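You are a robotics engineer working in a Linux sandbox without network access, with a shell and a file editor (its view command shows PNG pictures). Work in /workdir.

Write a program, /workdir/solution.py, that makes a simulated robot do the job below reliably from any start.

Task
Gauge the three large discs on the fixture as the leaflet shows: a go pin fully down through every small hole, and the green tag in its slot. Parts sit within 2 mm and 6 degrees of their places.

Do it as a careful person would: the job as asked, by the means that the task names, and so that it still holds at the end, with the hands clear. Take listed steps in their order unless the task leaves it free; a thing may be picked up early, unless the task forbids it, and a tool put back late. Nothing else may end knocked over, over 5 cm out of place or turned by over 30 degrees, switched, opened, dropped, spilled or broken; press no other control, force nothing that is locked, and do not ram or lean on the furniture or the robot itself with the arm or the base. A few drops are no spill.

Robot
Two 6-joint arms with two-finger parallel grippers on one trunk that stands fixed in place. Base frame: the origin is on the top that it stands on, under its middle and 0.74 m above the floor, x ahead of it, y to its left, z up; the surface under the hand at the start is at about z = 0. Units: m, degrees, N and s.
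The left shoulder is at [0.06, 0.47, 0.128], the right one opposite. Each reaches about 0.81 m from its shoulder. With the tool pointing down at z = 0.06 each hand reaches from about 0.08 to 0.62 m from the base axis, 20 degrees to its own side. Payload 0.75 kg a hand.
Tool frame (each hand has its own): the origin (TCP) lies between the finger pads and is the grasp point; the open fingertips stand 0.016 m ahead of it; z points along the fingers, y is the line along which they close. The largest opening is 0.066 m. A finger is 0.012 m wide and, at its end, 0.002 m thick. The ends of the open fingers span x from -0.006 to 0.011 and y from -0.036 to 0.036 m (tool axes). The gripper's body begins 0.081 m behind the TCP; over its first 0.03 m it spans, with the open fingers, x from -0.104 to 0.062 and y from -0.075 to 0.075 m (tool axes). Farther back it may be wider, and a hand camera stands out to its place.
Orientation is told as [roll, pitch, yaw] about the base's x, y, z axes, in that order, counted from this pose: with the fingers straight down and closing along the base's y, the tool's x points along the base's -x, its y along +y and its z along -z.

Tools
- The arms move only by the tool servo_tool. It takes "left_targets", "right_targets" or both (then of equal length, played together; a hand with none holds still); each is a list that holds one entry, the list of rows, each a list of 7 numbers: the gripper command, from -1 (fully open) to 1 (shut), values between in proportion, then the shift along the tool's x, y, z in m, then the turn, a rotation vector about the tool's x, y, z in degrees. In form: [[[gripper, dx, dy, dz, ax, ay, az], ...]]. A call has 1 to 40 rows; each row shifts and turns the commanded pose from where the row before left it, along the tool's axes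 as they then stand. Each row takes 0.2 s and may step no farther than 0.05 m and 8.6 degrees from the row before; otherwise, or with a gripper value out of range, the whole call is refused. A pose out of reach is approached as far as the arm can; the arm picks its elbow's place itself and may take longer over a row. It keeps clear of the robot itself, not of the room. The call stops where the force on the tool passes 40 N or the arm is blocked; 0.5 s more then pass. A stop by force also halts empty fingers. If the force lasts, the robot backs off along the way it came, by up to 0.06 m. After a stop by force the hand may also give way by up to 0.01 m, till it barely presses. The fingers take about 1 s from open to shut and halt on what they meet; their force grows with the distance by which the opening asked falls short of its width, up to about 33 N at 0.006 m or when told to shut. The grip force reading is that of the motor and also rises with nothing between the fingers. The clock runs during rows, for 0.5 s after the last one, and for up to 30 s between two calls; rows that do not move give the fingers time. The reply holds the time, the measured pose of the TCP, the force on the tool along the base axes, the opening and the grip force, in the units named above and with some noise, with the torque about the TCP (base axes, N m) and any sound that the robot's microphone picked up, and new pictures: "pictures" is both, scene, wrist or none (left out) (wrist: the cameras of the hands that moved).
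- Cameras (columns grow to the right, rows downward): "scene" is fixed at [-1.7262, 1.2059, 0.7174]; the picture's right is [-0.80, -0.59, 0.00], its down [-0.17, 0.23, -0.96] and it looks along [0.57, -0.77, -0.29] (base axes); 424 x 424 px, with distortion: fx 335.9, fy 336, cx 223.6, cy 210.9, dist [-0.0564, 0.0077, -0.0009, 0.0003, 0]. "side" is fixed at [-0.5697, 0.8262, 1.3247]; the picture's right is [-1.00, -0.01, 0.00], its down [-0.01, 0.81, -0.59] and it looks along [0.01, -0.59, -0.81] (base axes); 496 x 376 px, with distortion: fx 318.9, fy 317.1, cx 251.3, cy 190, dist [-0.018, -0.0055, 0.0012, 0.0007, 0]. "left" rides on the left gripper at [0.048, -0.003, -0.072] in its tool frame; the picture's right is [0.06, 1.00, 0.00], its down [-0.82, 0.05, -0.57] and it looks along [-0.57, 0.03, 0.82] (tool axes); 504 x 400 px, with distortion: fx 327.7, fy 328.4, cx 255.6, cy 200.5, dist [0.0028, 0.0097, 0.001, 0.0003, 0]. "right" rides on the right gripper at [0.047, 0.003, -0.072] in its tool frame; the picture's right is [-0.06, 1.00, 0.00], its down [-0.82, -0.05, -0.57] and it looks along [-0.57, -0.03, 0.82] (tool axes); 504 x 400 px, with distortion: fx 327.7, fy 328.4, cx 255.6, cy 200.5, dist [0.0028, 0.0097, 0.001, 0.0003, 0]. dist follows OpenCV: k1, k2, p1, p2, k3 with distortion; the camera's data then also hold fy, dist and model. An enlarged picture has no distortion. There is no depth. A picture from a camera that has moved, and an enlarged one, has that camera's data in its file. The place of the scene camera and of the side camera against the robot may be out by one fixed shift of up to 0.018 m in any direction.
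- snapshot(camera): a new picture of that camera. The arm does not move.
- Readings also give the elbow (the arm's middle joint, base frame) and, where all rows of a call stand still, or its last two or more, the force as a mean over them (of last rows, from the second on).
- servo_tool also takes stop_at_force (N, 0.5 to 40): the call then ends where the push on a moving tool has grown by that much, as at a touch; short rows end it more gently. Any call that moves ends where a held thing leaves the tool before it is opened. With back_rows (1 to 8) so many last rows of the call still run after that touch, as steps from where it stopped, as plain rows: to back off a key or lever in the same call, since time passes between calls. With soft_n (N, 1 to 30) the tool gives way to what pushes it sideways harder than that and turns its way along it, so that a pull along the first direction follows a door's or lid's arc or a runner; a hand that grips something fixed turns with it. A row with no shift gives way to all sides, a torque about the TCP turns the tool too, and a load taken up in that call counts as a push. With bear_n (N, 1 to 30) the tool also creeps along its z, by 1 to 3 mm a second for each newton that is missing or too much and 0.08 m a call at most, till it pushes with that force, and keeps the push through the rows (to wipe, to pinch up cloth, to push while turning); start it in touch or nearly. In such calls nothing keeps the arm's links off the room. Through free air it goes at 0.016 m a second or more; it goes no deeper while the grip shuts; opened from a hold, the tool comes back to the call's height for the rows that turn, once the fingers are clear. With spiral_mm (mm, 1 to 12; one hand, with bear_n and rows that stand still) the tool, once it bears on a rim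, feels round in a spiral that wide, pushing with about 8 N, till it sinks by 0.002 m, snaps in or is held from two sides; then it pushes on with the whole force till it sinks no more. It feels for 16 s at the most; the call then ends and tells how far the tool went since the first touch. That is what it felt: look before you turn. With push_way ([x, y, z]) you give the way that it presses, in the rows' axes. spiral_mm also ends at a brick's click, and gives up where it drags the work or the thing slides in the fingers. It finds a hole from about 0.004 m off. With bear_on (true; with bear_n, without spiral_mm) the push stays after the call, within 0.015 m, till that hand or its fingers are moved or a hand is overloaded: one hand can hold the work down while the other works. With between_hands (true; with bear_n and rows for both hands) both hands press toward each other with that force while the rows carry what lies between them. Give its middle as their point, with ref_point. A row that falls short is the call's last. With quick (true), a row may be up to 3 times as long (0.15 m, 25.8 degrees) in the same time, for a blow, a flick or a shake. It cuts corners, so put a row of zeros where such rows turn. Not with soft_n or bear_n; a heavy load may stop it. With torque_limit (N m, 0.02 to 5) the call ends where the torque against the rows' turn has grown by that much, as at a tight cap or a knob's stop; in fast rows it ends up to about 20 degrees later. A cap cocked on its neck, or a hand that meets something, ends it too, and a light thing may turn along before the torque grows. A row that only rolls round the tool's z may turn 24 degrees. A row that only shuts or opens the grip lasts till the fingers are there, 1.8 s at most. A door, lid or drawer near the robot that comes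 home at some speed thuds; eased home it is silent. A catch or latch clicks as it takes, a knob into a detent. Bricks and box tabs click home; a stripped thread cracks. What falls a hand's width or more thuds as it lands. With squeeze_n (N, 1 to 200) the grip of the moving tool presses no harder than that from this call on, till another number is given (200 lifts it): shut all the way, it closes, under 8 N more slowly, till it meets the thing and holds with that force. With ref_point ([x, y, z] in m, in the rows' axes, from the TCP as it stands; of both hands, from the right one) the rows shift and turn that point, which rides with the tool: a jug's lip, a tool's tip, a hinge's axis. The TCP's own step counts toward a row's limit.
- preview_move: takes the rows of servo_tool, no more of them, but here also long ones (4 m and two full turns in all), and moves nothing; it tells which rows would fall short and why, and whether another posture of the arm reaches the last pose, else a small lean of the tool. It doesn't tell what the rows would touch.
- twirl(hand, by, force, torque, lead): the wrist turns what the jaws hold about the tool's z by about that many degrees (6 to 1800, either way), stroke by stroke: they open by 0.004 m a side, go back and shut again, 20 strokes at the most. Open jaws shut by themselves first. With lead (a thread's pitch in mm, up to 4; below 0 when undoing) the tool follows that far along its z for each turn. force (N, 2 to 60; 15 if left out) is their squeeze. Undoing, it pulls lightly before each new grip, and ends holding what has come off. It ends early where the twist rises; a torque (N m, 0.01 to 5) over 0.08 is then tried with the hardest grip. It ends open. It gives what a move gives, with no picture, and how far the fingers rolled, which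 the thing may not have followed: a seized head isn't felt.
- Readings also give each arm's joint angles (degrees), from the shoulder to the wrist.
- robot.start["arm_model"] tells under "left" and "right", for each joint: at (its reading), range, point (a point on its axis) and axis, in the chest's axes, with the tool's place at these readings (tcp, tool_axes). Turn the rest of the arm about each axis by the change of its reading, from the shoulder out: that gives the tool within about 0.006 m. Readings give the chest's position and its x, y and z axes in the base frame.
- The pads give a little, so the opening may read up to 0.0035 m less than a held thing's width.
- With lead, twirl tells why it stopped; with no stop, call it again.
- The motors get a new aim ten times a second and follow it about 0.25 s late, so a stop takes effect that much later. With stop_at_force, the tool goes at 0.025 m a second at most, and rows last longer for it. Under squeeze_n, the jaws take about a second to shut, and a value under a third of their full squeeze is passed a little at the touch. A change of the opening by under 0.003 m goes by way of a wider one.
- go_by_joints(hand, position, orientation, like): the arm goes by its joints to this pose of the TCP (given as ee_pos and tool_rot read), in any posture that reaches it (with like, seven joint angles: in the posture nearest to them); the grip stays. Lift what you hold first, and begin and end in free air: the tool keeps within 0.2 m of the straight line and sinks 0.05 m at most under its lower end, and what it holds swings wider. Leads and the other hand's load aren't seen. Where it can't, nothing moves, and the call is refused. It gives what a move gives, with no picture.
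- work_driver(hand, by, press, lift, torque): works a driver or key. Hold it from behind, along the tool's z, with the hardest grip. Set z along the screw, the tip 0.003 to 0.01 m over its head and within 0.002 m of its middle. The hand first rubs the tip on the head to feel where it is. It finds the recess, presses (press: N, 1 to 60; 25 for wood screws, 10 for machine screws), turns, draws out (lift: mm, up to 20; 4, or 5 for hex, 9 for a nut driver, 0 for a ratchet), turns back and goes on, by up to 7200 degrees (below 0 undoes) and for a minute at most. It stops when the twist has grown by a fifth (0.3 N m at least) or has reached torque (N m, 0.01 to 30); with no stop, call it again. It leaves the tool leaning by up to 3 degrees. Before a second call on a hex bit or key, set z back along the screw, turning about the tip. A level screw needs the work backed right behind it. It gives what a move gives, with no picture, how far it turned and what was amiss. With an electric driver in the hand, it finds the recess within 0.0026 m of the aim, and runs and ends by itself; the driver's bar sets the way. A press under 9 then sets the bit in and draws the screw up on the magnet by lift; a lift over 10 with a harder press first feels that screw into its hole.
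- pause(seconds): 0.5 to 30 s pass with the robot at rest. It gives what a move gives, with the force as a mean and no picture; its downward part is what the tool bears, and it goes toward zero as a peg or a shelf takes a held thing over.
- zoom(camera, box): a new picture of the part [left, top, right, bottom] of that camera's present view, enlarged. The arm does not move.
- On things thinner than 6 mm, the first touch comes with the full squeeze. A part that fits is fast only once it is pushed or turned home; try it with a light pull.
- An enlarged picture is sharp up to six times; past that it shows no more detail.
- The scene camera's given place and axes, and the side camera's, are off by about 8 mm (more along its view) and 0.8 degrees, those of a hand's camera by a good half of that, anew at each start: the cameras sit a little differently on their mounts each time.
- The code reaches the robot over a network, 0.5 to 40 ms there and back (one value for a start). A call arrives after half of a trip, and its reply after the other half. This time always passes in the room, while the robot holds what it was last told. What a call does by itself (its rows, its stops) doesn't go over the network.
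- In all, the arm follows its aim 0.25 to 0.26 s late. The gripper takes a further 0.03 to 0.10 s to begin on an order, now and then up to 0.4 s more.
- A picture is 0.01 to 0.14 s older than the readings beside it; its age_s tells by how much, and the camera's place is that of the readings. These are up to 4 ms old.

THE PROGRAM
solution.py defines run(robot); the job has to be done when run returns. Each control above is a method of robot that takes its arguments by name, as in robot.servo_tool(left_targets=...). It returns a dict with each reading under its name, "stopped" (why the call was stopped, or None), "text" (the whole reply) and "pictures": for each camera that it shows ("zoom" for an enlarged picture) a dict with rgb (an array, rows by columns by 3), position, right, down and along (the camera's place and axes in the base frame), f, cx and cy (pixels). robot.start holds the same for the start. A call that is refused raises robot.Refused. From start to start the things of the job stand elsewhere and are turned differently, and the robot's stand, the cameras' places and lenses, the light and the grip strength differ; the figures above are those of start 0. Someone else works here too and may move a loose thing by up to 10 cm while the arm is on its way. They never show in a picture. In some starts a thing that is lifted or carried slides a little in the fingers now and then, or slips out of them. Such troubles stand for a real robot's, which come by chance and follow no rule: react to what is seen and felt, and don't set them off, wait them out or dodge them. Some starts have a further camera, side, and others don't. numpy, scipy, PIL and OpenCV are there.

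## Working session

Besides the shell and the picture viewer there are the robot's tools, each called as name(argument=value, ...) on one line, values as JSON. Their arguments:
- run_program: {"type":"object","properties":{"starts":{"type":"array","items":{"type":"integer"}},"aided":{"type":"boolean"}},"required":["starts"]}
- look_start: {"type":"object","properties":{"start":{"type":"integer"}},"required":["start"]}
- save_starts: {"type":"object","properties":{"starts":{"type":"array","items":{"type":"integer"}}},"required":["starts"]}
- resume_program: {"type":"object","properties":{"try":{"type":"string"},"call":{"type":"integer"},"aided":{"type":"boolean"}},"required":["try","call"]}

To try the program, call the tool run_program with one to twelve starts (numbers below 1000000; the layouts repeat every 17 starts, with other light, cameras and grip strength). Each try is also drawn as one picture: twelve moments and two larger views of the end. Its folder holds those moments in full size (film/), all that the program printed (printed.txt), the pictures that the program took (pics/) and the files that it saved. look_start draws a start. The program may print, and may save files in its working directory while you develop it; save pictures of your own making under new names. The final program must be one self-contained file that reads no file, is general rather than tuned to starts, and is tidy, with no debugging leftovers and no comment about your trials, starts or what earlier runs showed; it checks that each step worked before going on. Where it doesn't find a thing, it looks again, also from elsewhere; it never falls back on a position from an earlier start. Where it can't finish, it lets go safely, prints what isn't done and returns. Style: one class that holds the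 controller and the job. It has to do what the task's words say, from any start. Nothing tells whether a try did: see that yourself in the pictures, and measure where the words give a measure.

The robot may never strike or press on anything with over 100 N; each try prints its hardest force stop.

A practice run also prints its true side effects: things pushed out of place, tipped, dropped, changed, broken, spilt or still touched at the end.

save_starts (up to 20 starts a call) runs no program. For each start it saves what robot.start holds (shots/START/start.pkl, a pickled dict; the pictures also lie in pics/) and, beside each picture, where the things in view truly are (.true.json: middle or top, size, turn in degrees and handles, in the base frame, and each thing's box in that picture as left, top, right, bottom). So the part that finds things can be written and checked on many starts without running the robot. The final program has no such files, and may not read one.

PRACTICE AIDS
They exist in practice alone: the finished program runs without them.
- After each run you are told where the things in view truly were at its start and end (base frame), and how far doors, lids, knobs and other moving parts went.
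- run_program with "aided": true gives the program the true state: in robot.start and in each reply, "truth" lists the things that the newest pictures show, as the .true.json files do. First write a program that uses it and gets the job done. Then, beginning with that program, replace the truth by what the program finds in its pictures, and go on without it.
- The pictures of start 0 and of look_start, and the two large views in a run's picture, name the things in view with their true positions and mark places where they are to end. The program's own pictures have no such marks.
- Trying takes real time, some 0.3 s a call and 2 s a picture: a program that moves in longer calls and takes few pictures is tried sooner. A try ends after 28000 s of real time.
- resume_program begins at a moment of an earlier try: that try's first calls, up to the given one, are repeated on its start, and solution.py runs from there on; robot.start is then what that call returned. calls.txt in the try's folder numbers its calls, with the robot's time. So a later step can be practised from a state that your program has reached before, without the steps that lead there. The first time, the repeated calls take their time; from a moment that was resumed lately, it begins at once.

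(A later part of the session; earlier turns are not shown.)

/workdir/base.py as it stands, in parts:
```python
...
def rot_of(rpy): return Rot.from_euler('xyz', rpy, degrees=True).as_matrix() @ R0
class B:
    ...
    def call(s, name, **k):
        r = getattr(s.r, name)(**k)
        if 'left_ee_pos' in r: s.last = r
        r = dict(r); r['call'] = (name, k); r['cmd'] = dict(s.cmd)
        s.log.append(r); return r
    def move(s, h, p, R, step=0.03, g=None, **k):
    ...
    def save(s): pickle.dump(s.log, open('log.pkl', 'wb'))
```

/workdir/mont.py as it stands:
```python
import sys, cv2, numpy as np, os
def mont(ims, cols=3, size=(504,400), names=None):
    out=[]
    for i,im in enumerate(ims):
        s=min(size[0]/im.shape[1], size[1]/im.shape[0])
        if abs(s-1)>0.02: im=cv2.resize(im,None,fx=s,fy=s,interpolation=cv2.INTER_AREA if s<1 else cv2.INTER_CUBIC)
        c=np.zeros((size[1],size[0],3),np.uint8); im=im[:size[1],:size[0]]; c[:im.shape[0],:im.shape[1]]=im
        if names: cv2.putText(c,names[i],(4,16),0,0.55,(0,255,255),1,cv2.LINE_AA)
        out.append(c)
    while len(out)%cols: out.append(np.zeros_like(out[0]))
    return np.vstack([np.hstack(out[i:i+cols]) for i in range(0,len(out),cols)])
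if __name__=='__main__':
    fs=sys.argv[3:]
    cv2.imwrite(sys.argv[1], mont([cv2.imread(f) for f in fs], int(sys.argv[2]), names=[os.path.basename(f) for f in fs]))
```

run_program(starts=[5], aided=true)

```text
start 5: the program ran to its end; ended at 33 s after 38 calls; force stops 0; side effects: none; picture: runs/003_start5/film.png
truly, at the start (base frame, m): gauged tag middle [0.294, 0.259, 0.041], turned -83.0 degrees; large flange disc middle [0.21, 0.328, 0.027], turned -31.0 degrees; go pin middle [0.303, -0.257, 0.03], turned -99.0 degrees; go pin middle [0.297, -0.292, 0.03], turned -99.0 degrees; large flange disc middle [0.219, 0.248, 0.027], turned 32.0 degrees; go pin middle [0.338, -0.263, 0.03], turned -99.0 degrees; go pin middle [0.332, -0.298, 0.03], turned -99.0 degrees; go pin middle [0.327, -0.334, 0.03], turned -99.0 degrees; large flange disc middle [0.284, 0.337, 0.027], turned -75.0 degrees; go pin middle [0.374, -0.269, 0.03], turned -99.0 degrees; go pin middle [0.368, -0.304, 0.03], turned -99.0 degrees; go pin middle [0.362, -0.34, 0.03], turned -99.0 degrees; pin rack middle [0.332, -0.298, 0.009], turned -99.0 degrees; gauge fixture middle [0.308, -0.01, 0.02], turned -90.0 degrees; leaflet middle [0.566, 0.0, 0.133], turned -99.0 degrees; disc stand middle [0.249, 0.292, 0.016], turned -83.0 degrees
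truly, at the end (base frame, m): gauged tag middle [0.294, 0.259, 0.041], turned -83.0 degrees; large flange disc middle [0.21, 0.328, 0.027], turned -31.0 degrees; go pin middle [0.303, -0.257, 0.03], turned -99.0 degrees; go pin middle [0.297, -0.292, 0.03], turned -99.0 degrees; go pin middle [0.291, -0.328, 0.03], turned -99.0 degrees; large flange disc middle [0.219, 0.248, 0.027], turned 32.0 degrees; go pin middle [0.338, -0.263, 0.03], turned -99.0 degrees; go pin middle [0.332, -0.298, 0.03], turned -99.0 degrees; go pin middle [0.327, -0.334, 0.03], turned -99.0 degrees; large flange disc middle [0.284, 0.337, 0.027], turned -75.0 degrees; go pin middle [0.374, -0.269, 0.03], turned -99.0 degrees; go pin middle [0.368, -0.304, 0.03], turned -99.0 degrees; go pin middle [0.362, -0.34, 0.03], turned -99.0 degrees; pin rack middle [0.332, -0.298, 0.009], turned -99.0 degrees; disc stand middle [0.249, 0.292, 0.016], turned -83.0 degrees; gauge fixture middle [0.308, -0.01, 0.02], turned -90.0 degrees
.0, -18.1, 110.2, 50.5] None 4.4
left to [0.24 0.09 0.08] err mm [ 2.7 -3.  -5.3] deg [ 0.6 -0.1  0. ] F [4.1, -11.2, -1.0] [73.5, 15.2, 0.0, 102.6, -22.8, 58.9, 84.6] None 6.8
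left to [0.3  0.1  0.08] err mm [1.1 1.4 0.1] deg [-0.1 -0.8 -0.1] F [-6.1, 8.8, -0.3] [57.1, 20.1, 0.0, 91.2, -0.6, 68.2, 57.2] None 7.9
left to [0.34 0.1  0.09] err mm [ 0.5 -0.8  1.2] deg [-0.1 -0.6  0. ] F [-10.9, 9.8, -1.4] [44.4, 39.1, 0.0, 62.1, 20.5, 100.1, 44.1] None 9.4
left to [0.33 0.1  0.14] err mm [ 1.7 -3.4 -7.2] deg [ 0.1  0.8 -0.4] F [11.0, -12.3, 1.3] [47.5, 32.0, 0.0, 64.1, 15.2, 98.3, 47.3] None 10.4
left to [0.28 0.29 0.16] err mm [ 3.5 -4.1 -2.2] deg [-0.8  0.   0.1] F [8.8, -5.4, -0.8] [29.3, 4.9, 0.0, 102.7, 15.0, 98.5, 27.9] None 12.3
left to [0.315 0.337 0.09 ] err mm [ 1.6 -4.   3.5] deg [-1.3 -0.6  0. ] F [2.0, -1.1, 3.8] [20.6, 11.0, 0.0, 107.7, 11.0, 88.9, 17.3] None 13.6
left to [0.28  0.337 0.07 ] err mm [ 2.6 -4.3 -1. ] deg [-0.8  0.7 -0.2] F [6.8, -3.8, -0.9] [30.9, -9.1, 0.0, 132.4, 1.3, 56.9, 29.9] None 15.1
left to [0.27  0.337 0.06 ] err mm [ 2.8 -4.3 -0.7] deg [-0.8  0.2  0.7] F [4.2, -6.6, -0.5] [50.1, -20.3, 0.0, 151.5, -40.5, 35.5, 81.7] None 16.7
left to [0.27  0.337 0.12 ] err mm [-1.5 -0.6 -3.3] deg [-0.7 -0.5 -0. ] F [-5.7, 3.8, -3.0] [32.4, -17.3, 0.0, 129.9, 0.4, 66.5, 32.2] None 18.2
left to [0.28 0.26 0.11] err mm [-0.6  0.8 -1.2] deg [-0.5  0.4 -0.2] F [-4.4, 6.8, -1.0] [48.1, -9.9, 0.0, 125.1, -8.0, 58.2, 51.8] None 19.4
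left to [0.27  0.337 0.16 ] err mm [-1.2 -2.3 -5.3] deg [-0.2  0.4  0. ] F [-0.5, 0.1, -5.9] [32.6, -18.8, 0.0, 123.6, 0.5, 75.4, 32.5] None 20.7
right to [ 0.3  -0.12  0.08] err mm [-1.7 -2.4  1.7] deg [-0.4  0.1  0.3] F [-3.9, -5.8, 0.0] [55.6, 17.3, 0.0, 95.3, -0.1, 67.9, 55.3] None 23.1
right to [ 0.34 -0.12  0.09] err mm [ 0.9 -1.6  0.3] deg [-0.2 -0.4 -0.2] F [-8.5, -7.5, -0.6] [42.6, 35.9, 0.0, 68.0, 19.7, 98.3, 41.8] None 24.6
right to [ 0.308 -0.12   0.09 ] err mm [ 0.8  0.8 -6.4] deg [-0.9  0.5 -0.1] F [6.7, 9.5, -0.2] [54.7, 19.0, 0.0, 92.3, -0.1, 69.7, -15.2] None 27.3
right to [ 0.308 -0.08   0.16 ] err mm [ 0.9 -2.6  0.9] deg [-0.1 -0.1 -0.4] F [-5.9, -8.5, -2.4] [57.3, 20.7, 0.0, 74.4, -0.2, 84.9, -32.2] None 28.4
right to [ 0.26 -0.29  0.1 ] err mm [ 0.4  1.5 -1.1] deg [-0.2 -0.   0.3] F [4.3, 6.6, 0.2] [47.6, -15.0, 0.0, 132.3, -8.9, 56.4, 51.8] None 31.7
right to [ 0.25 -0.29  0.05] err mm [1.8 2.8 3. ] deg [ 0.9  0.1 -0.2] F [1.3, 1.1, 1.7] [70.5, -11.9, 0.0, 151.2, -61.1, 43.4, 118.5] None 33.2
```

```bash
cd /workdir; python3 -c "
import pickle,cv2
from mont import mont
L=pickle.load(open('runs/003_start5/log.pkl','rb'))
P=[(i,c,p) for i,r in enumerate(L) if i for c,p in r.get('pictures',{}).items()]
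print([(i,c) for i,c,p in P])
cv2.imwrite('my/a.png',mont([p['rgb'][::-1,::-1,::-1].copy() for i,c,p in P[:6]],3,names=[str(i) for i,c,p in P[:6]]))
Z=[(i,c,p) for i,c,p in P[6:] if c=='zoom']
cv2.imwrite('my/b.png',mont([p['rgb'][...,::-1].copy() for i,c,p in Z],4,names=[str(i) for i,c,p in Z]))
"
```

```text
[(2, 'left'), (3, 'zoom'), (4, 'zoom'), (5, 'left'), (6, 'zoom'), (7, 'zoom'), (8, 'left'), (9, 'zoom'), (10, 'left'), (11, 'zoom'), (12, 'left'), (13, 'zoom'), (15, 'left'), (16, 'zoom'), (17, 'left'), (18, 'zoom'), (19, 'left'), (20, 'zoom'), (21, 'left'), (22, 'zoom'), (24, 'left'), (25, 'zoom'), (27, 'right'), (28, 'zoom'), (29, 'right'), (30, 'zoom'), (31, 'right'), (32, 'zoom'), (33, 'right'), (34, 'zoom'), (35, 'right'), (36, 'zoom'), (37, 'right'), (38, 'zoom')]
```

View /workdir/my/a.png

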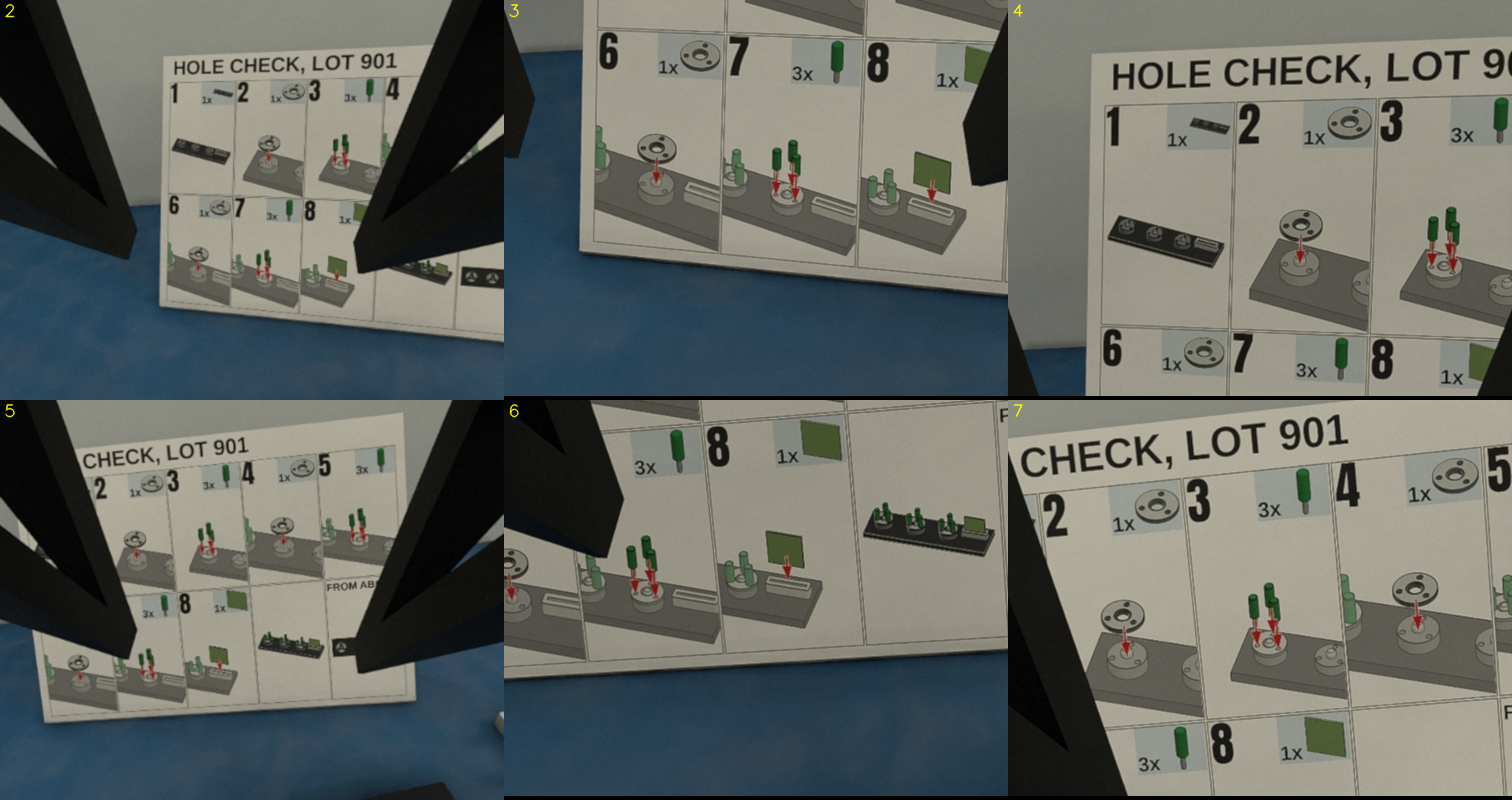

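View /workdir/my/b.png

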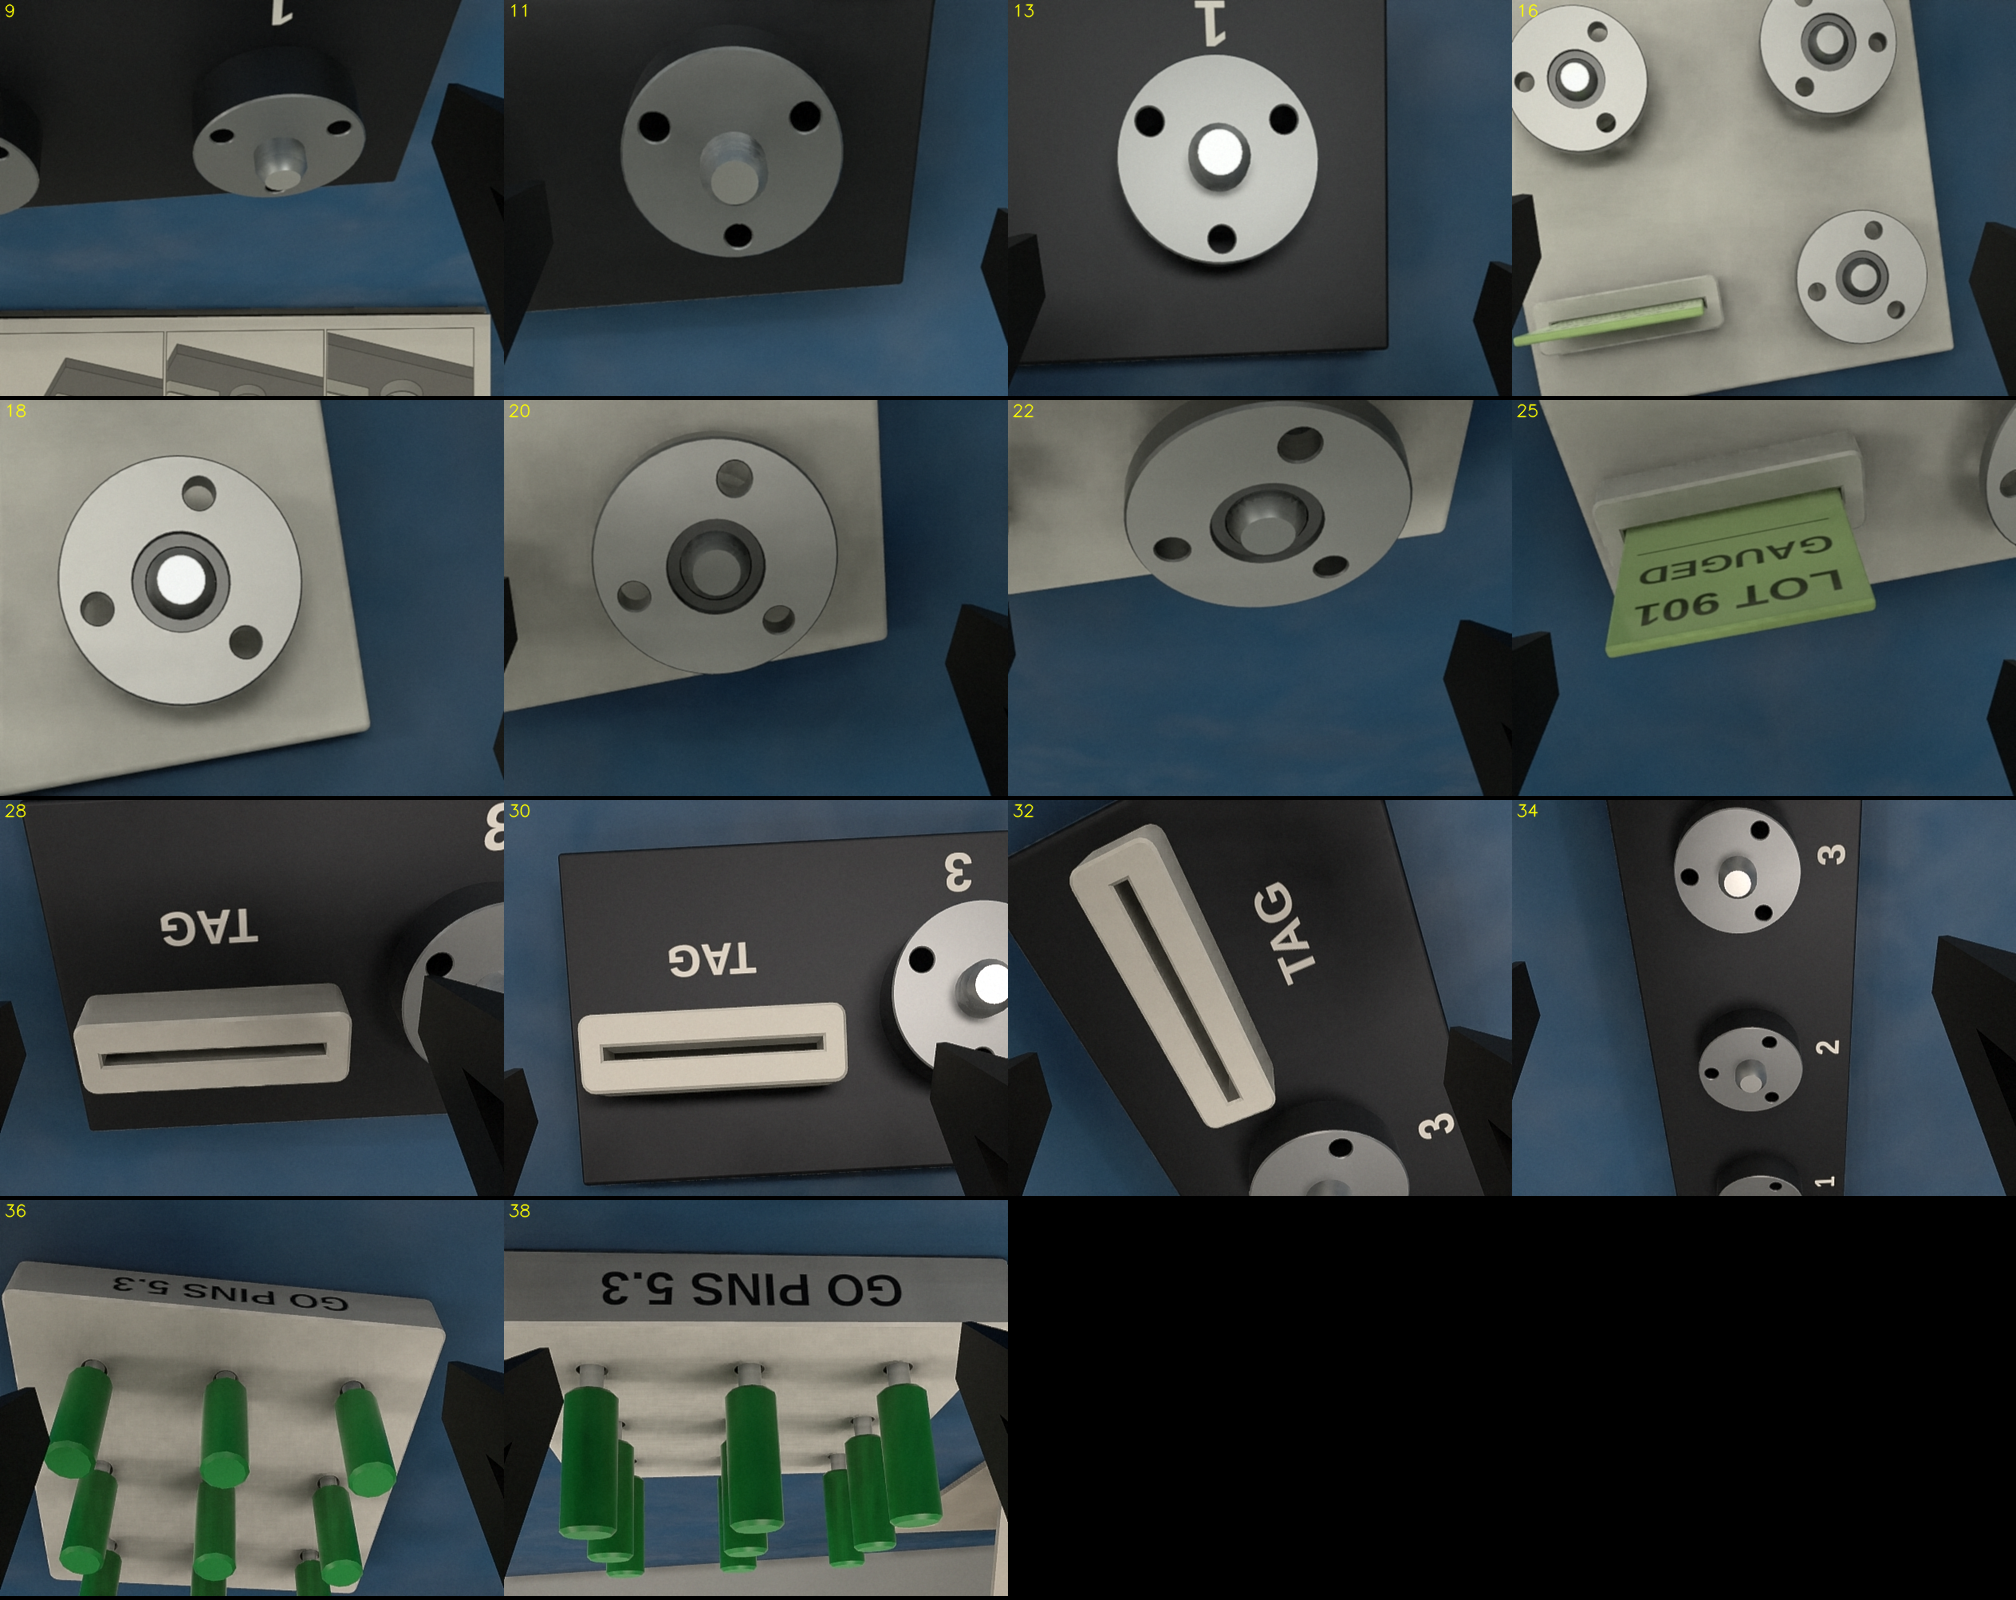

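```bash
cd /workdir; cat > geo.py <<'EOF'
import numpy as np, cv2, pickle
from scipy.spatial.transform import Rotation as Rot
from scipy.optimize import least_squares
from scipy.ndimage import map_coordinates, gaussian_filter1d
from mont import mont
np.set_printoptions(suppress=True, linewidth=200, precision=3)
def T(R=np.eye(3), p=(0,0,0)):
    M=np.eye(4); M[:3,:3]=R; M[:3,3]=p; return M
def ex(v): return T(Rot.from_rotvec(np.radians(v[3:])).as_matrix(), v[:3])
def lg(M): return np.r_[M[:3,3], np.degrees(Rot.from_matrix(M[:3,:3]).as_rotvec())]
inv=np.linalg.inv
def campose(p):
    return T(Rot.from_matrix(np.c_[p['right'],p['down'],p['along']]).as_matrix(), p['position']*1000)
def project(p, C, X):
    Y=(X-C[:3,3])@C[:3,:3]; x=Y[:,0]/Y[:,2]; y=Y[:,1]/Y[:,2]
    if 'dist' in p:
        k1,k2,p1,p2,k3=p['dist']; r=np.minimum(x*x+y*y,2); s=1+k1*r+k2*r*r
        x,y=x*s+2*p1*x*y+p2*(r+2*x*x), y*s+p1*(r+2*y*y)+2*p2*x*y
    return np.c_[p['cx']+p['f']*x, p['cy']+p.get('fy',p['f'])*y]
def circle(c,r,n=40,a0=0,a1=360):
    a=np.radians(a0+(a1-a0)*(np.arange(n)+.5)/n)
    return np.c_[c[0]+r*np.cos(a),c[1]+r*np.sin(a),np.full(n,c[2]),-np.sin(a),np.cos(a),0*a]
def line(a,b,n):
    a=np.array(a,float);b=np.array(b,float);t=(np.arange(n)[:,None]+.5)/n
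    return np.c_[a+t*(b-a),np.tile((b-a)/np.linalg.norm(b-a),(n,1))]
def find(p,C,E,rng,pol=None,thr=4):
    u=project(p,C,E[:,:3]); t=project(p,C,E[:,:3]+.01*E[:,3:6])-u; t/=np.linalg.norm(t,axis=1)[:,None]
    n=np.c_[t[:,1],-t[:,0]]   # inward for ccw seen from above
    s=np.arange(-rng-2,rng+2.01,.25); P=u[:,None]+s[None,:,None]*n[:,None]
    im=cv2.GaussianBlur(p['rgb'].astype(np.float32),(0,0),.6)
    v=np.stack([map_coordinates(im[...,c],[P[...,1],P[...,0]],order=1,mode='nearest') for c in range(3)],-1)
    g=gaussian_filter1d(v,3,axis=1,order=1)*4
    m=np.linalg.norm(g,axis=2)/1.73
    if pol is not None: m=np.where(pol[:,None]*g.sum(2)<0,0,m)
    m2=m*(np.abs(s)<=rng)*np.exp(-.5*(s/rng)**2)
    k=m2.argmax(1); i=np.arange(len(u))
    for _ in range(3):
        k=np.clip(k,1,len(s)-2); k=k+(m[i,k+1]>m[i,k])-(m[i,k-1]>m[i,k])*1
    k=np.clip(k,1,len(s)-2)
    a,b,c=m[i,k-1],m[i,k],m[i,k+1]; d=s[k]+.25*np.clip(.5*(a-c)/np.minimum(a-2*b+c,-1e-6),-1,1)
    H,W=im.shape[:2]
    ok=(b>thr)&(u[:,0]>3)&(u[:,0]<W-4)&(u[:,1]>3)&(u[:,1]<H-4)&(np.abs(d)<rng)&(((E[:,:3]-C[:3,3])@C[:3,2])>5)
    return u+d[:,None]*n,n,ok
def draw(p,C,E,ok=None,k=2):
    im=cv2.resize(p['rgb'][...,::-1],None,fx=k,fy=k,interpolation=cv2.INTER_CUBIC)
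    for j,u in enumerate(project(p,C,E[:,:3])):
        if np.abs(u).max()<2000: cv2.circle(im,(int(round((u[0]+.5)*k-.5)),int(round((u[1]+.5)*k-.5))),1,(0,0,255) if ok is None or ok[j] else (255,128,0),-1)
    return im
def pics(run):
    L=pickle.load(open(f'runs/{run}/log.pkl','rb'))
    return L,{i:p for i,r in enumerate(L) if i for c,p in r.get('pictures',{}).items()}
EOF
cat > g1.py <<'EOF'
from geo import *
L,P=pics('003_start5')
names='nx y1 y2 y3 zn zp rb sy sx zs sl sw R rh rs bl bw'.split()
g0=np.array([8,110,30,-50,30,16,15.7,-112,8,30,26,2,22,3,4.2,31,9.])
def pts(g):
    G=dict(zip(names,g)); D={}
    for k in '123':
        for nm,a in zip('CBA',(0,120,240)): D[nm+k]=[G['nx']+G['rb']*np.cos(np.radians(a)),G['y'+k]+G['rb']*np.sin(np.radians(a)),G['zn']]
        D['S'+k]=[G['nx'],G['y'+k],40]
    for a,sa in zip('nf',(-1,1)):
        for b,sb in zip('-+',(-1,1)):
            D['p'+a+b]=[42*sa,150*sb,G['zp']]; D['s'+a+b]=[G['sx']+G['sw']*sa,G['sy']+G['sl']*sb,G['zs']]
    return D
lab={9:dict(A1=(222,135),B1=(339,127),S1=(283,180),**{'pf+':(395,180)}),
11:dict(A1=(150,126),B1=(301,116),C1=(234,235),S1=(231,183),**{'pf+':(398,283)}),
13:dict(A1=(142,121),B1=(276,119),C1=(214,239),S1=(212,152),**{'pf+':(380,347)}),
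28:{'A3':(439,164),'sn-':(99,254),'sn+':(326,243),'sf+':(327,254),'sf-':(101,267),'pf-':(91,331)},
30:{'A3':(418,159),'S3':(488,184),'sn-':(97,245),'sn+':(321,233),'sf+':(322,250),'sf-':(98,262),'pn-':(55,55),'pf-':(80,384)},
32:{'A3':(333,348),'sn-':(122,76),'sf-':(105,84),'sn+':(234,298),'sf+':(223,303)},
34:dict(A3=(248,30),B3=(252,112),C3=(177,77),S3=(225,83),A2=(257,242),B2=(260,297),C2=(199,273),S2=(238,283),A1=(263,386))}
ids=list(lab); F=T(p=(308,-10,0))
C0=[inv(F)@campose(P[i]) for i in ids]
def res(x):
    D=pts(x[:len(g0)]); r=[(x[:len(g0)]-g0)/10]
    for j,i in enumerate(ids):
        v=x[len(g0)+6*j:][:6]; r.append(v/[10,10,10,4,4,4])
        r.append((project(P[i],C0[j]@ex(v),np.array([D[k] for k in lab[i]]))-np.array(list(lab[i].values()))).ravel())
    return np.concatenate(r)
s=least_squares(res,np.r_[g0,np.zeros(6*len(ids))]); x=s.x
print(dict(zip(names,x.round(2))),s.cost); print(x[len(g0):].reshape(-1,6))
def model(g):
    G=dict(zip(names,g)); D=pts(g); E=[]
    def add(e,pol): E.append(np.c_[e,np.full(len(e),pol)])
    for k in '123':
        add(circle([G['nx'],G['y'+k],G['zn']],G['R'],60),1); add(circle(D['S'+k],G['rs'],20),0)
        for nm in 'ABC': add(circle(D[nm+k],G['rh'],20),-1)
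    for a,b,n in (('n-','f-',20),('f-','f+',80),('f+','n+',20),('n+','n-',80)):
        add(line(D['p'+a],D['p'+b],n),0); add(line(D['s'+a],D['s'+b],n//5),-1)
    c=np.array([G['sx'],G['sy'],G['zs']]); w,l=G['bw'],G['bl']
    for a,b,n in (((-w+3,-l),(w-3,-l),6),((w,-l+3),(w,l-3),20),((w-3,l),(-w+3,l),6),((-w,l-3),(-w,-l+3),20)): add(line(c+[*a,0],c+[*b,0],n),0)
    return np.vstack(E)
x=np.r_[x,0,0,0]
def Pm(i,x):
    p=dict(P[i])
    if 'dist' in p: p['cx']+=x[-3]; p['cy']+=x[-2]; p['f']+=x[-1]; p['fy']+=x[-1]
    return p
for rng in (6,4,3,2,2,2):
    E=model(x[:len(g0)]); M=[]
    for j,i in enumerate(ids):
        for ii in (i,i-1): M.append((j,ii,*find(Pm(ii,x),C0[j]@ex(x[len(g0)+6*j:][:6]),E,rng,E[:,6],2)))
    def res2(x):
        E=model(x[:len(g0)]); r=[(x[:len(g0)]-g0)/10]
        for j,i,u,n,ok in M: r.append(((project(Pm(i,x),C0[j]@ex(x[len(g0)+6*j:][:6]),E[ok,:3])-u[ok])*n[ok]).sum(1))
        return np.concatenate(r)
    s=least_squares(res2,x,loss='cauchy',f_scale=rng/5,max_nfev=15); x=s.x
    print({k:float(v) for k,v in zip(names,x.round(2))},np.median(np.abs(s.fun)),x[-3:])
for j,i in enumerate(ids):
    C=F@C0[j]@ex(x[len(g0)+6*j:][:6]); h='left' if i<26 else 'right'
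    tcp=np.r_[np.array(L[i-1][h+'_ee_pos'])*1000,1]; D=C@inv(F@C0[j])
    print(i,(D@tcp-tcp)[:3],lg(D)[3:],L[i-1][h+'_joint angles'])
cv2.imwrite('my/a.png',mont([draw(Pm(i,x),C0[j]@ex(x[len(g0)+6*j:][:6]),model(x[:len(g0)]),ok) for j,i,u,n,ok in M if i in(11,28,32,33)],2,(900,720)))
EOF
python3 g1.py
```

```text
{'nx': np.float64(0.12), 'y1': np.float64(110.1), 'y2': np.float64(30.4), 'y3': np.float64(-49.29), 'zn': np.float64(31.68), 'zp': np.float64(16.06), 'rb': np.float64(15.74), 'sy': np.float64(-113.09), 'sx': np.float64(10.26), 'zs': np.float64(33.65), 'sl': np.float64(26.24), 'sw': np.float64(1.75), 'R': np.float64(22.0), 'rh': np.float64(3.0), 'rs': np.float64(4.2), 'bl': np.float64(31.0), 'bw': np.float64(9.0)} 20.19905954869724
[[  0.279   1.295   5.99   -3.735  -2.357   6.231]
 [  1.193   0.052   6.676  -3.044   0.106   6.984]
 [  0.023  -2.645   5.847  -3.396   2.262   5.184]
 [  2.843   3.529 -11.788   1.18    1.236   0.665]
 [ -0.659   3.583 -11.543   0.631   3.007   0.205]
 [  2.67    1.212 -10.611  -1.362   1.183   0.214]
 [  3.812   1.077  -7.182  -1.682   0.888  -0.517]]
{'nx': 0.34, 'y1': 110.41, 'y2': 30.58, 'y3': -49.26, 'zn': 31.63, 'zp': 16.47, 'rb': 15.73, 'sy': -112.78, 'sx': 10.47, 'zs': 33.17, 'sl': 25.95, 'sw': 1.57, 'R': 20.77, 'rh': 2.79, 'rs': 4.24, 'bl': 31.44, 'bw': 9.15} 0.28910580311016454 [-0.244 -0.339  0.276]
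{'nx': 0.27, 'y1': 110.39, 'y2': 30.44, 'y3': -49.42, 'zn': 31.61, 'zp': 16.4, 'rb': 15.74, 'sy': -112.82, 'sx': 10.35, 'zs': 33.24, 'sl': 25.84, 'sw': 1.57, 'R': 20.74, 'rh': 2.79, 'rs': 4.25, 'bl': 31.37, 'bw': 9.13} 0.2668047914632762 [-0.25  -0.293  0.556]
{'nx': 0.23, 'y1': 110.36, 'y2': 30.36, 'y3': -49.57, 'zn': 31.61, 'zp': 16.39, 'rb': 15.74, 'sy': -112.87, 'sx': 10.25, 'zs': 33.42, 'sl': 25.75, 'sw': 1.56, 'R': 20.75, 'rh': 2.79, 'rs': 4.25, 'bl': 31.24, 'bw': 9.1} 0.24482857979812872 [-0.25  -0.291  0.56 ]
{'nx': 0.19, 'y1': 110.29, 'y2': 30.25, 'y3': -49.73, 'zn': 31.6, 'zp': 16.34, 'rb': 15.73, 'sy': -112.92, 'sx': 10.16, 'zs': 33.55, 'sl': 25.66, 'sw': 1.55, 'R': 20.75, 'rh': 2.78, 'rs': 4.24, 'bl': 31.15, 'bw': 9.08} 0.2213583486638024 [-0.241 -0.287  0.503]
{'nx': 0.19, 'y1': 110.29, 'y2': 30.25, 'y3': -49.72, 'zn': 31.6, 'zp': 16.33, 'rb': 15.73, 'sy': -112.92, 'sx': 10.16, 'zs': 33.56, 'sl': 25.66, 'sw': 1.55, 'R': 20.75, 'rh': 2.78, 'rs': 4.24, 'bl': 31.15, 'bw': 9.08} 0.22108073580583404 [-0.239 -0.285  0.516]
{'nx': 0.19, 'y1': 110.29, 'y2': 30.25, 'y3': -49.72, 'zn': 31.6, 'zp': 16.33, 'rb': 15.73, 'sy': -112.92, 'sx': 10.16, 'zs': 33.56, 'sl': 25.66, 'sw': 1.55, 'R': 20.75, 'rh': 2.78, 'rs': 4.24, 'bl': 31.15, 'bw': 9.08} 0.22110160453619127 [-0.239 -0.286  0.516]
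9 [ 8.76  -2.573  2.51 ] [ 4.082 -3.454 -5.542] [73.5, 15.2, 0.0, 102.6, -22.8, 58.9, 84.6]
11 [ 7.697  2.112 -2.438] [ 4.195 -2.847 -5.658] [57.1, 20.1, 0.0, 91.2, -0.6, 68.2, 57.2]
13 [ 3.562  2.857 -4.508] [ 3.946 -2.809 -5.204] [44.4, 39.1, 0.0, 62.1, 20.5, 100.1, 44.1]
28 [-5.131  5.185  9.433] [1.33  0.541 0.309] [55.6, 17.3, 0.0, 95.3, -0.1, 67.9, 55.3]
30 [0.98  5.138 9.879] [2.398 0.192 0.145] [42.6, 35.9, 0.0, 68.0, 19.7, 98.3, 41.8]
32 [-5.557 -0.493  9.305] [1.737 0.46  0.352] [54.7, 19.0, 0.0, 92.3, -0.1, 69.7, -15.2]
34 [-4.241 -1.922  8.783] [1.821 0.754 0.88 ] [57.3, 20.7, 0.0, 74.4, -0.2, 84.9, -32.2]
```

View /workdir/my/a.png

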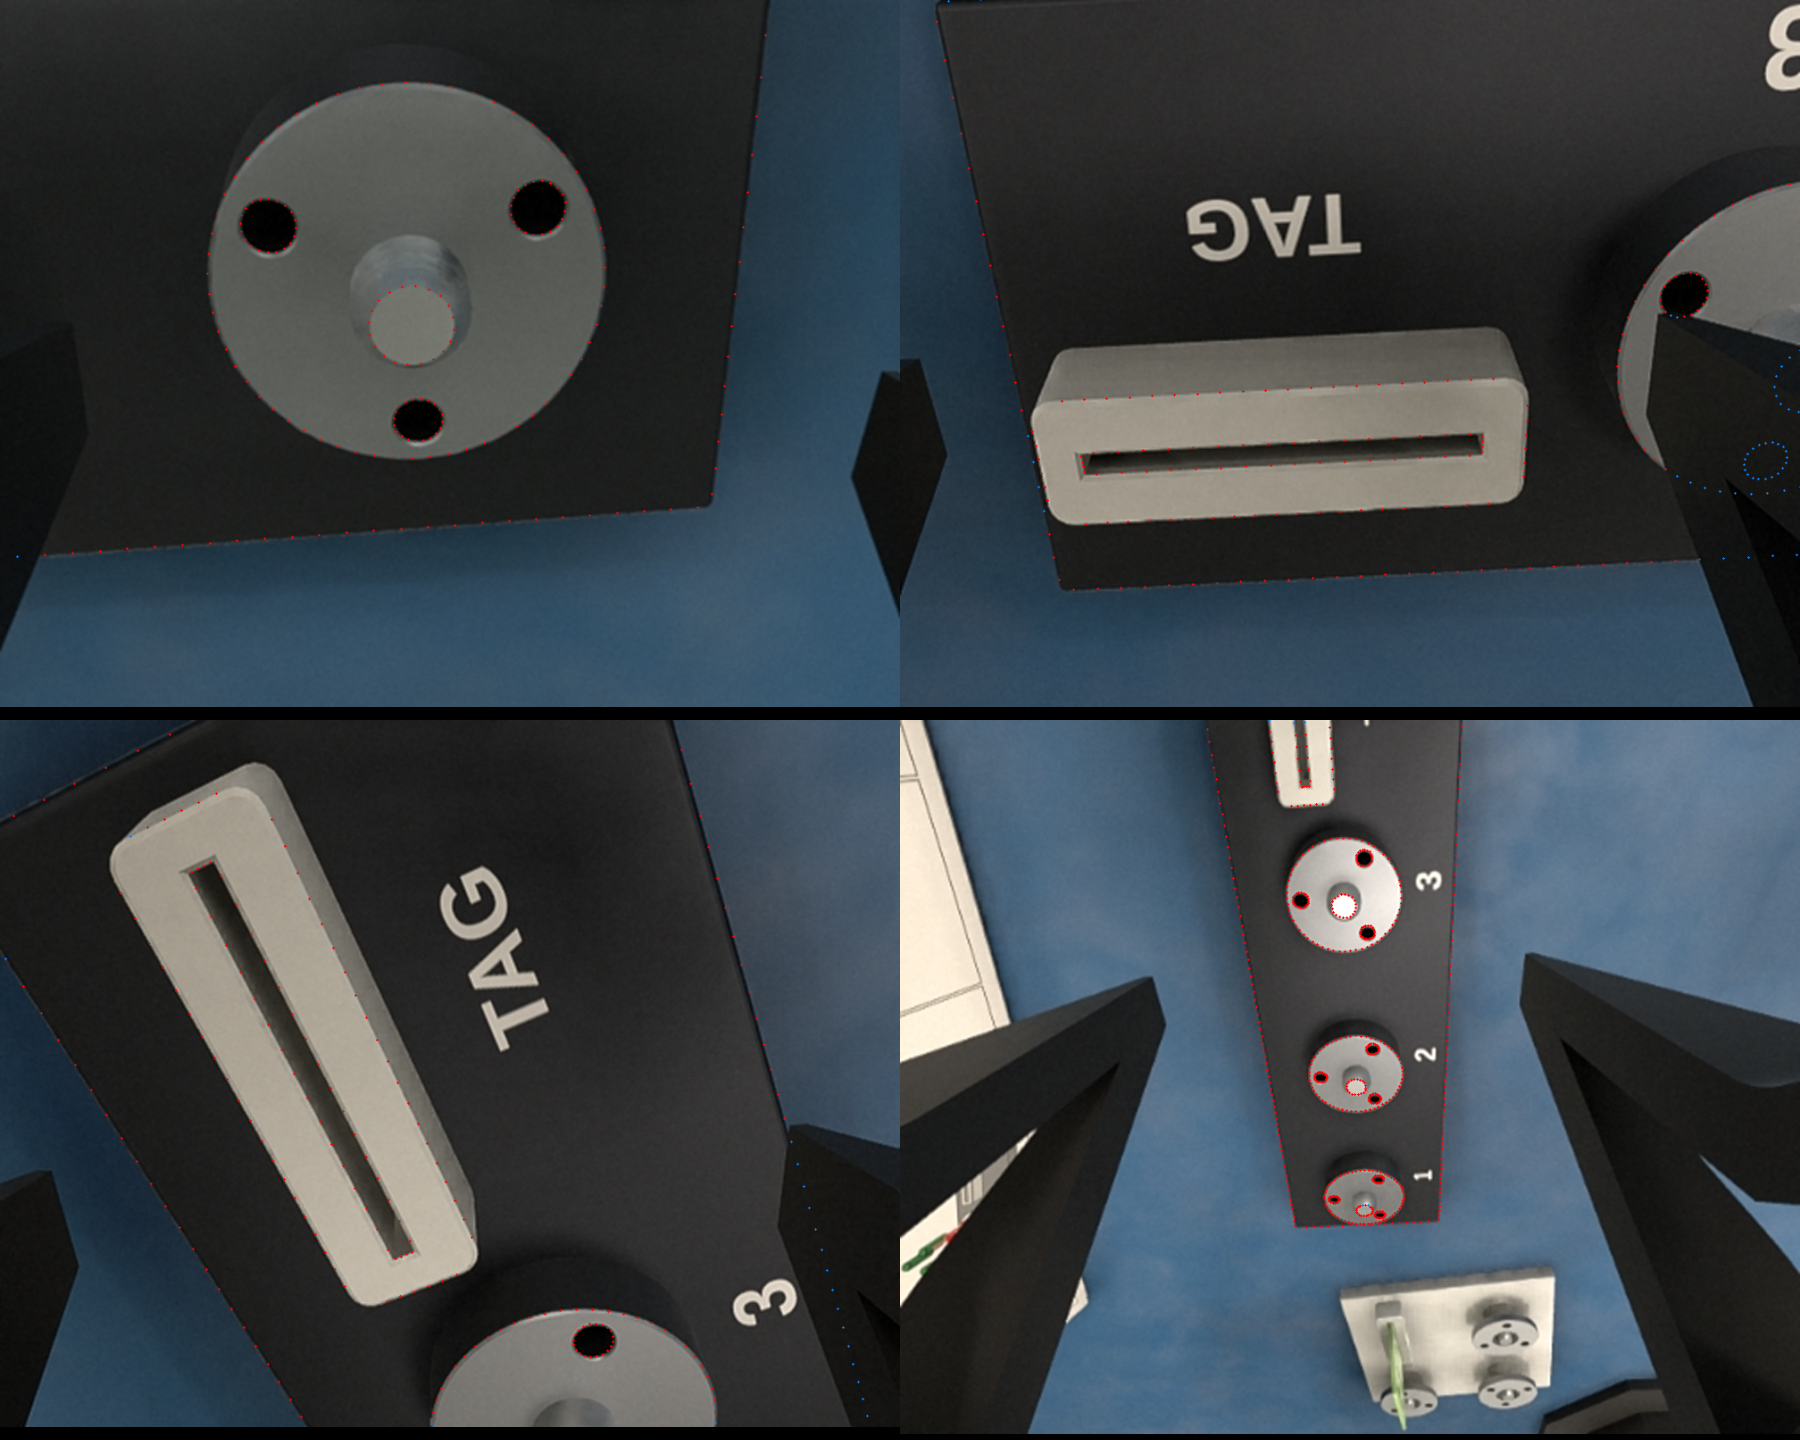

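```bash
cd /workdir; cat >> base.py <<'EOF'
def _R(ax, a): return Rot.from_rotvec(np.radians(a)*np.eye(3)[ax]).as_matrix()
def fk(h, q):
    s = -1 if h == 'left' else 1
    R = _R(2, s*q[0]); p = np.array([0.06, -s*0.47, 0.128]); P = [p]; A = [s*R[:, 2]]
    P.append(p); A.append(R[:, 1]); R = R @ _R(1, q[1]); p = p + R @ [0.05955, 0, 0.3]
    P.append(p); A.append(R[:, 1]); R = R @ _R(1, q[2]); p = p + R @ [0, 0, 0.3]
    P.append(p); A.append(s*R[:, 2]); R = R @ _R(2, s*q[3])
    P.append(p); A.append(R[:, 1]); R = R @ _R(1, q[4])
    P.append(p); A.append(s*R[:, 2]); R = R @ _R(2, s*q[5]); p = p + R @ [0, 0, 0.1997]
    J = np.array([np.r_[np.cross(a, p-o), a] for a, o in zip(A, P)]).T
    return p, R, J
def ik(h, p, R, q):
    q = np.array(q, float)
    for _ in range(8):
        a, A, J = fk(h, q)
        q += np.degrees(np.linalg.solve(J, np.r_[p-a, Rot.from_matrix(R @ A.T).as_rotvec()]))
    return q
def qs(r, h): return np.delete(r[h+'_joint angles'], 2)
EOF
python3 -c "
from base import *
st=pickle.load(open('shots/0/start.pkl','rb'))
for h in ('left','right'):
    m=st['arm_model'][h]; p,R,J=fk(h,np.delete(m['at'],2)); print(p-[0,0,.128],m['tcp'],R.T.round(4),m['tool_axes'])
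L=pickle.load(open('runs/003_start5/log.pkl','rb'))
for i in (8,12,21,31,37):
  r=L[i]; h='left' if i<26 else 'right'
  print(qs(r,h), ik(h,np.array(r[h+'_ee_pos']),rot_of(r[h+'_tool_rot']),qs(r,h)).round(2))
"
cat base.py > solution.py; cat >> solution.py <<'EOF'
def run(robot):
    b = B(robot); h = 'right'
    try:
        b.move('left', [0.30, 0.25, 0.2], rot_of([0, 0, 0]))
        p, R = np.array([0.305, -0.06, 0.08]), rot_of([0, 0, 0])
        b.move(h, p+[0,0,0.02], R)
        r = b.call('go_by_joints', hand=h, position=list(p), orientation=[0, 0, 0]); b.cmd[h] = (p, R); print(r['text'])
        q0 = ik(h, p, R, qs(r, h))
        for t in (0.5, 1, 3): r = b.call('pause', seconds=t)
        print(r['text'])
        seq = list(range(1, 9)) + list(range(7, -11, -1)) + list(range(-9, 9))
        for k, s in enumerate(seq):
            b.move(h, *fk(h, q0 + s*np.array([0.07, -0.07, 0.1, 0.15, 0.15, 0.15]))[:2], pictures='wrist')
        b.call('pause', seconds=3)
        for k in range(3): b.move(h, *b.cmd[h])
        for k in range(8): b.move(h, b.cmd[h][0]+[0, 0, 0.001], b.cmd[h][1])
        for k in range(16): b.move(h, b.cmd[h][0]-[0, 0, 0.001], b.cmd[h][1])
    finally:
        b.save()
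EOF
```

```text
[0.2872218  0.01722754 0.08690049] [0.2873, 0.0172, 0.0869] [[-0.9999  0.0067  0.0098]
 [ 0.0069  0.9998  0.0162]
 [-0.0097  0.0162 -0.9998]] [[-0.9999, 0.0059, 0.0089], [0.0061, 0.9999, 0.0162], [-0.0089, 0.0163, -0.9998]]
[ 0.34987742 -0.4420868   0.17701013] [0.35, -0.4421, 0.177] [[-9.999e-01 -6.000e-04  1.320e-02]
 [-7.000e-04  1.000e+00 -2.800e-03]
 [-1.320e-02 -2.800e-03 -9.999e-01]] [[-0.9999, 0.0001, 0.0123], [0.0001, 1.0, -0.0029], [-0.0123, -0.0029, -0.9999]]
[ 73.5  15.2 102.6 -22.8  58.9  84.6] [ 73.49  15.16 102.6  -22.81  58.94  84.72]
[ 44.4  39.1  62.1  20.5 100.1  44.1] [ 44.38  39.08  62.1   20.48 100.02  44.2 ]
[ 50.1 -20.3 151.5 -40.5  35.5  81.7] [ 50.16 -20.39 151.53 -40.6   35.49  81.88]
[ 54.7  19.   92.3  -0.1  69.7 -15.2] [ 5.469e+01  1.903e+01  9.227e+01 -7.000e-02  6.973e+01 -1.519e+01]
[ 70.5 -11.9 151.2 -61.1  43.4 118.5] [ 70.6  -11.91 151.27 -61.21  43.38 118.63]
```

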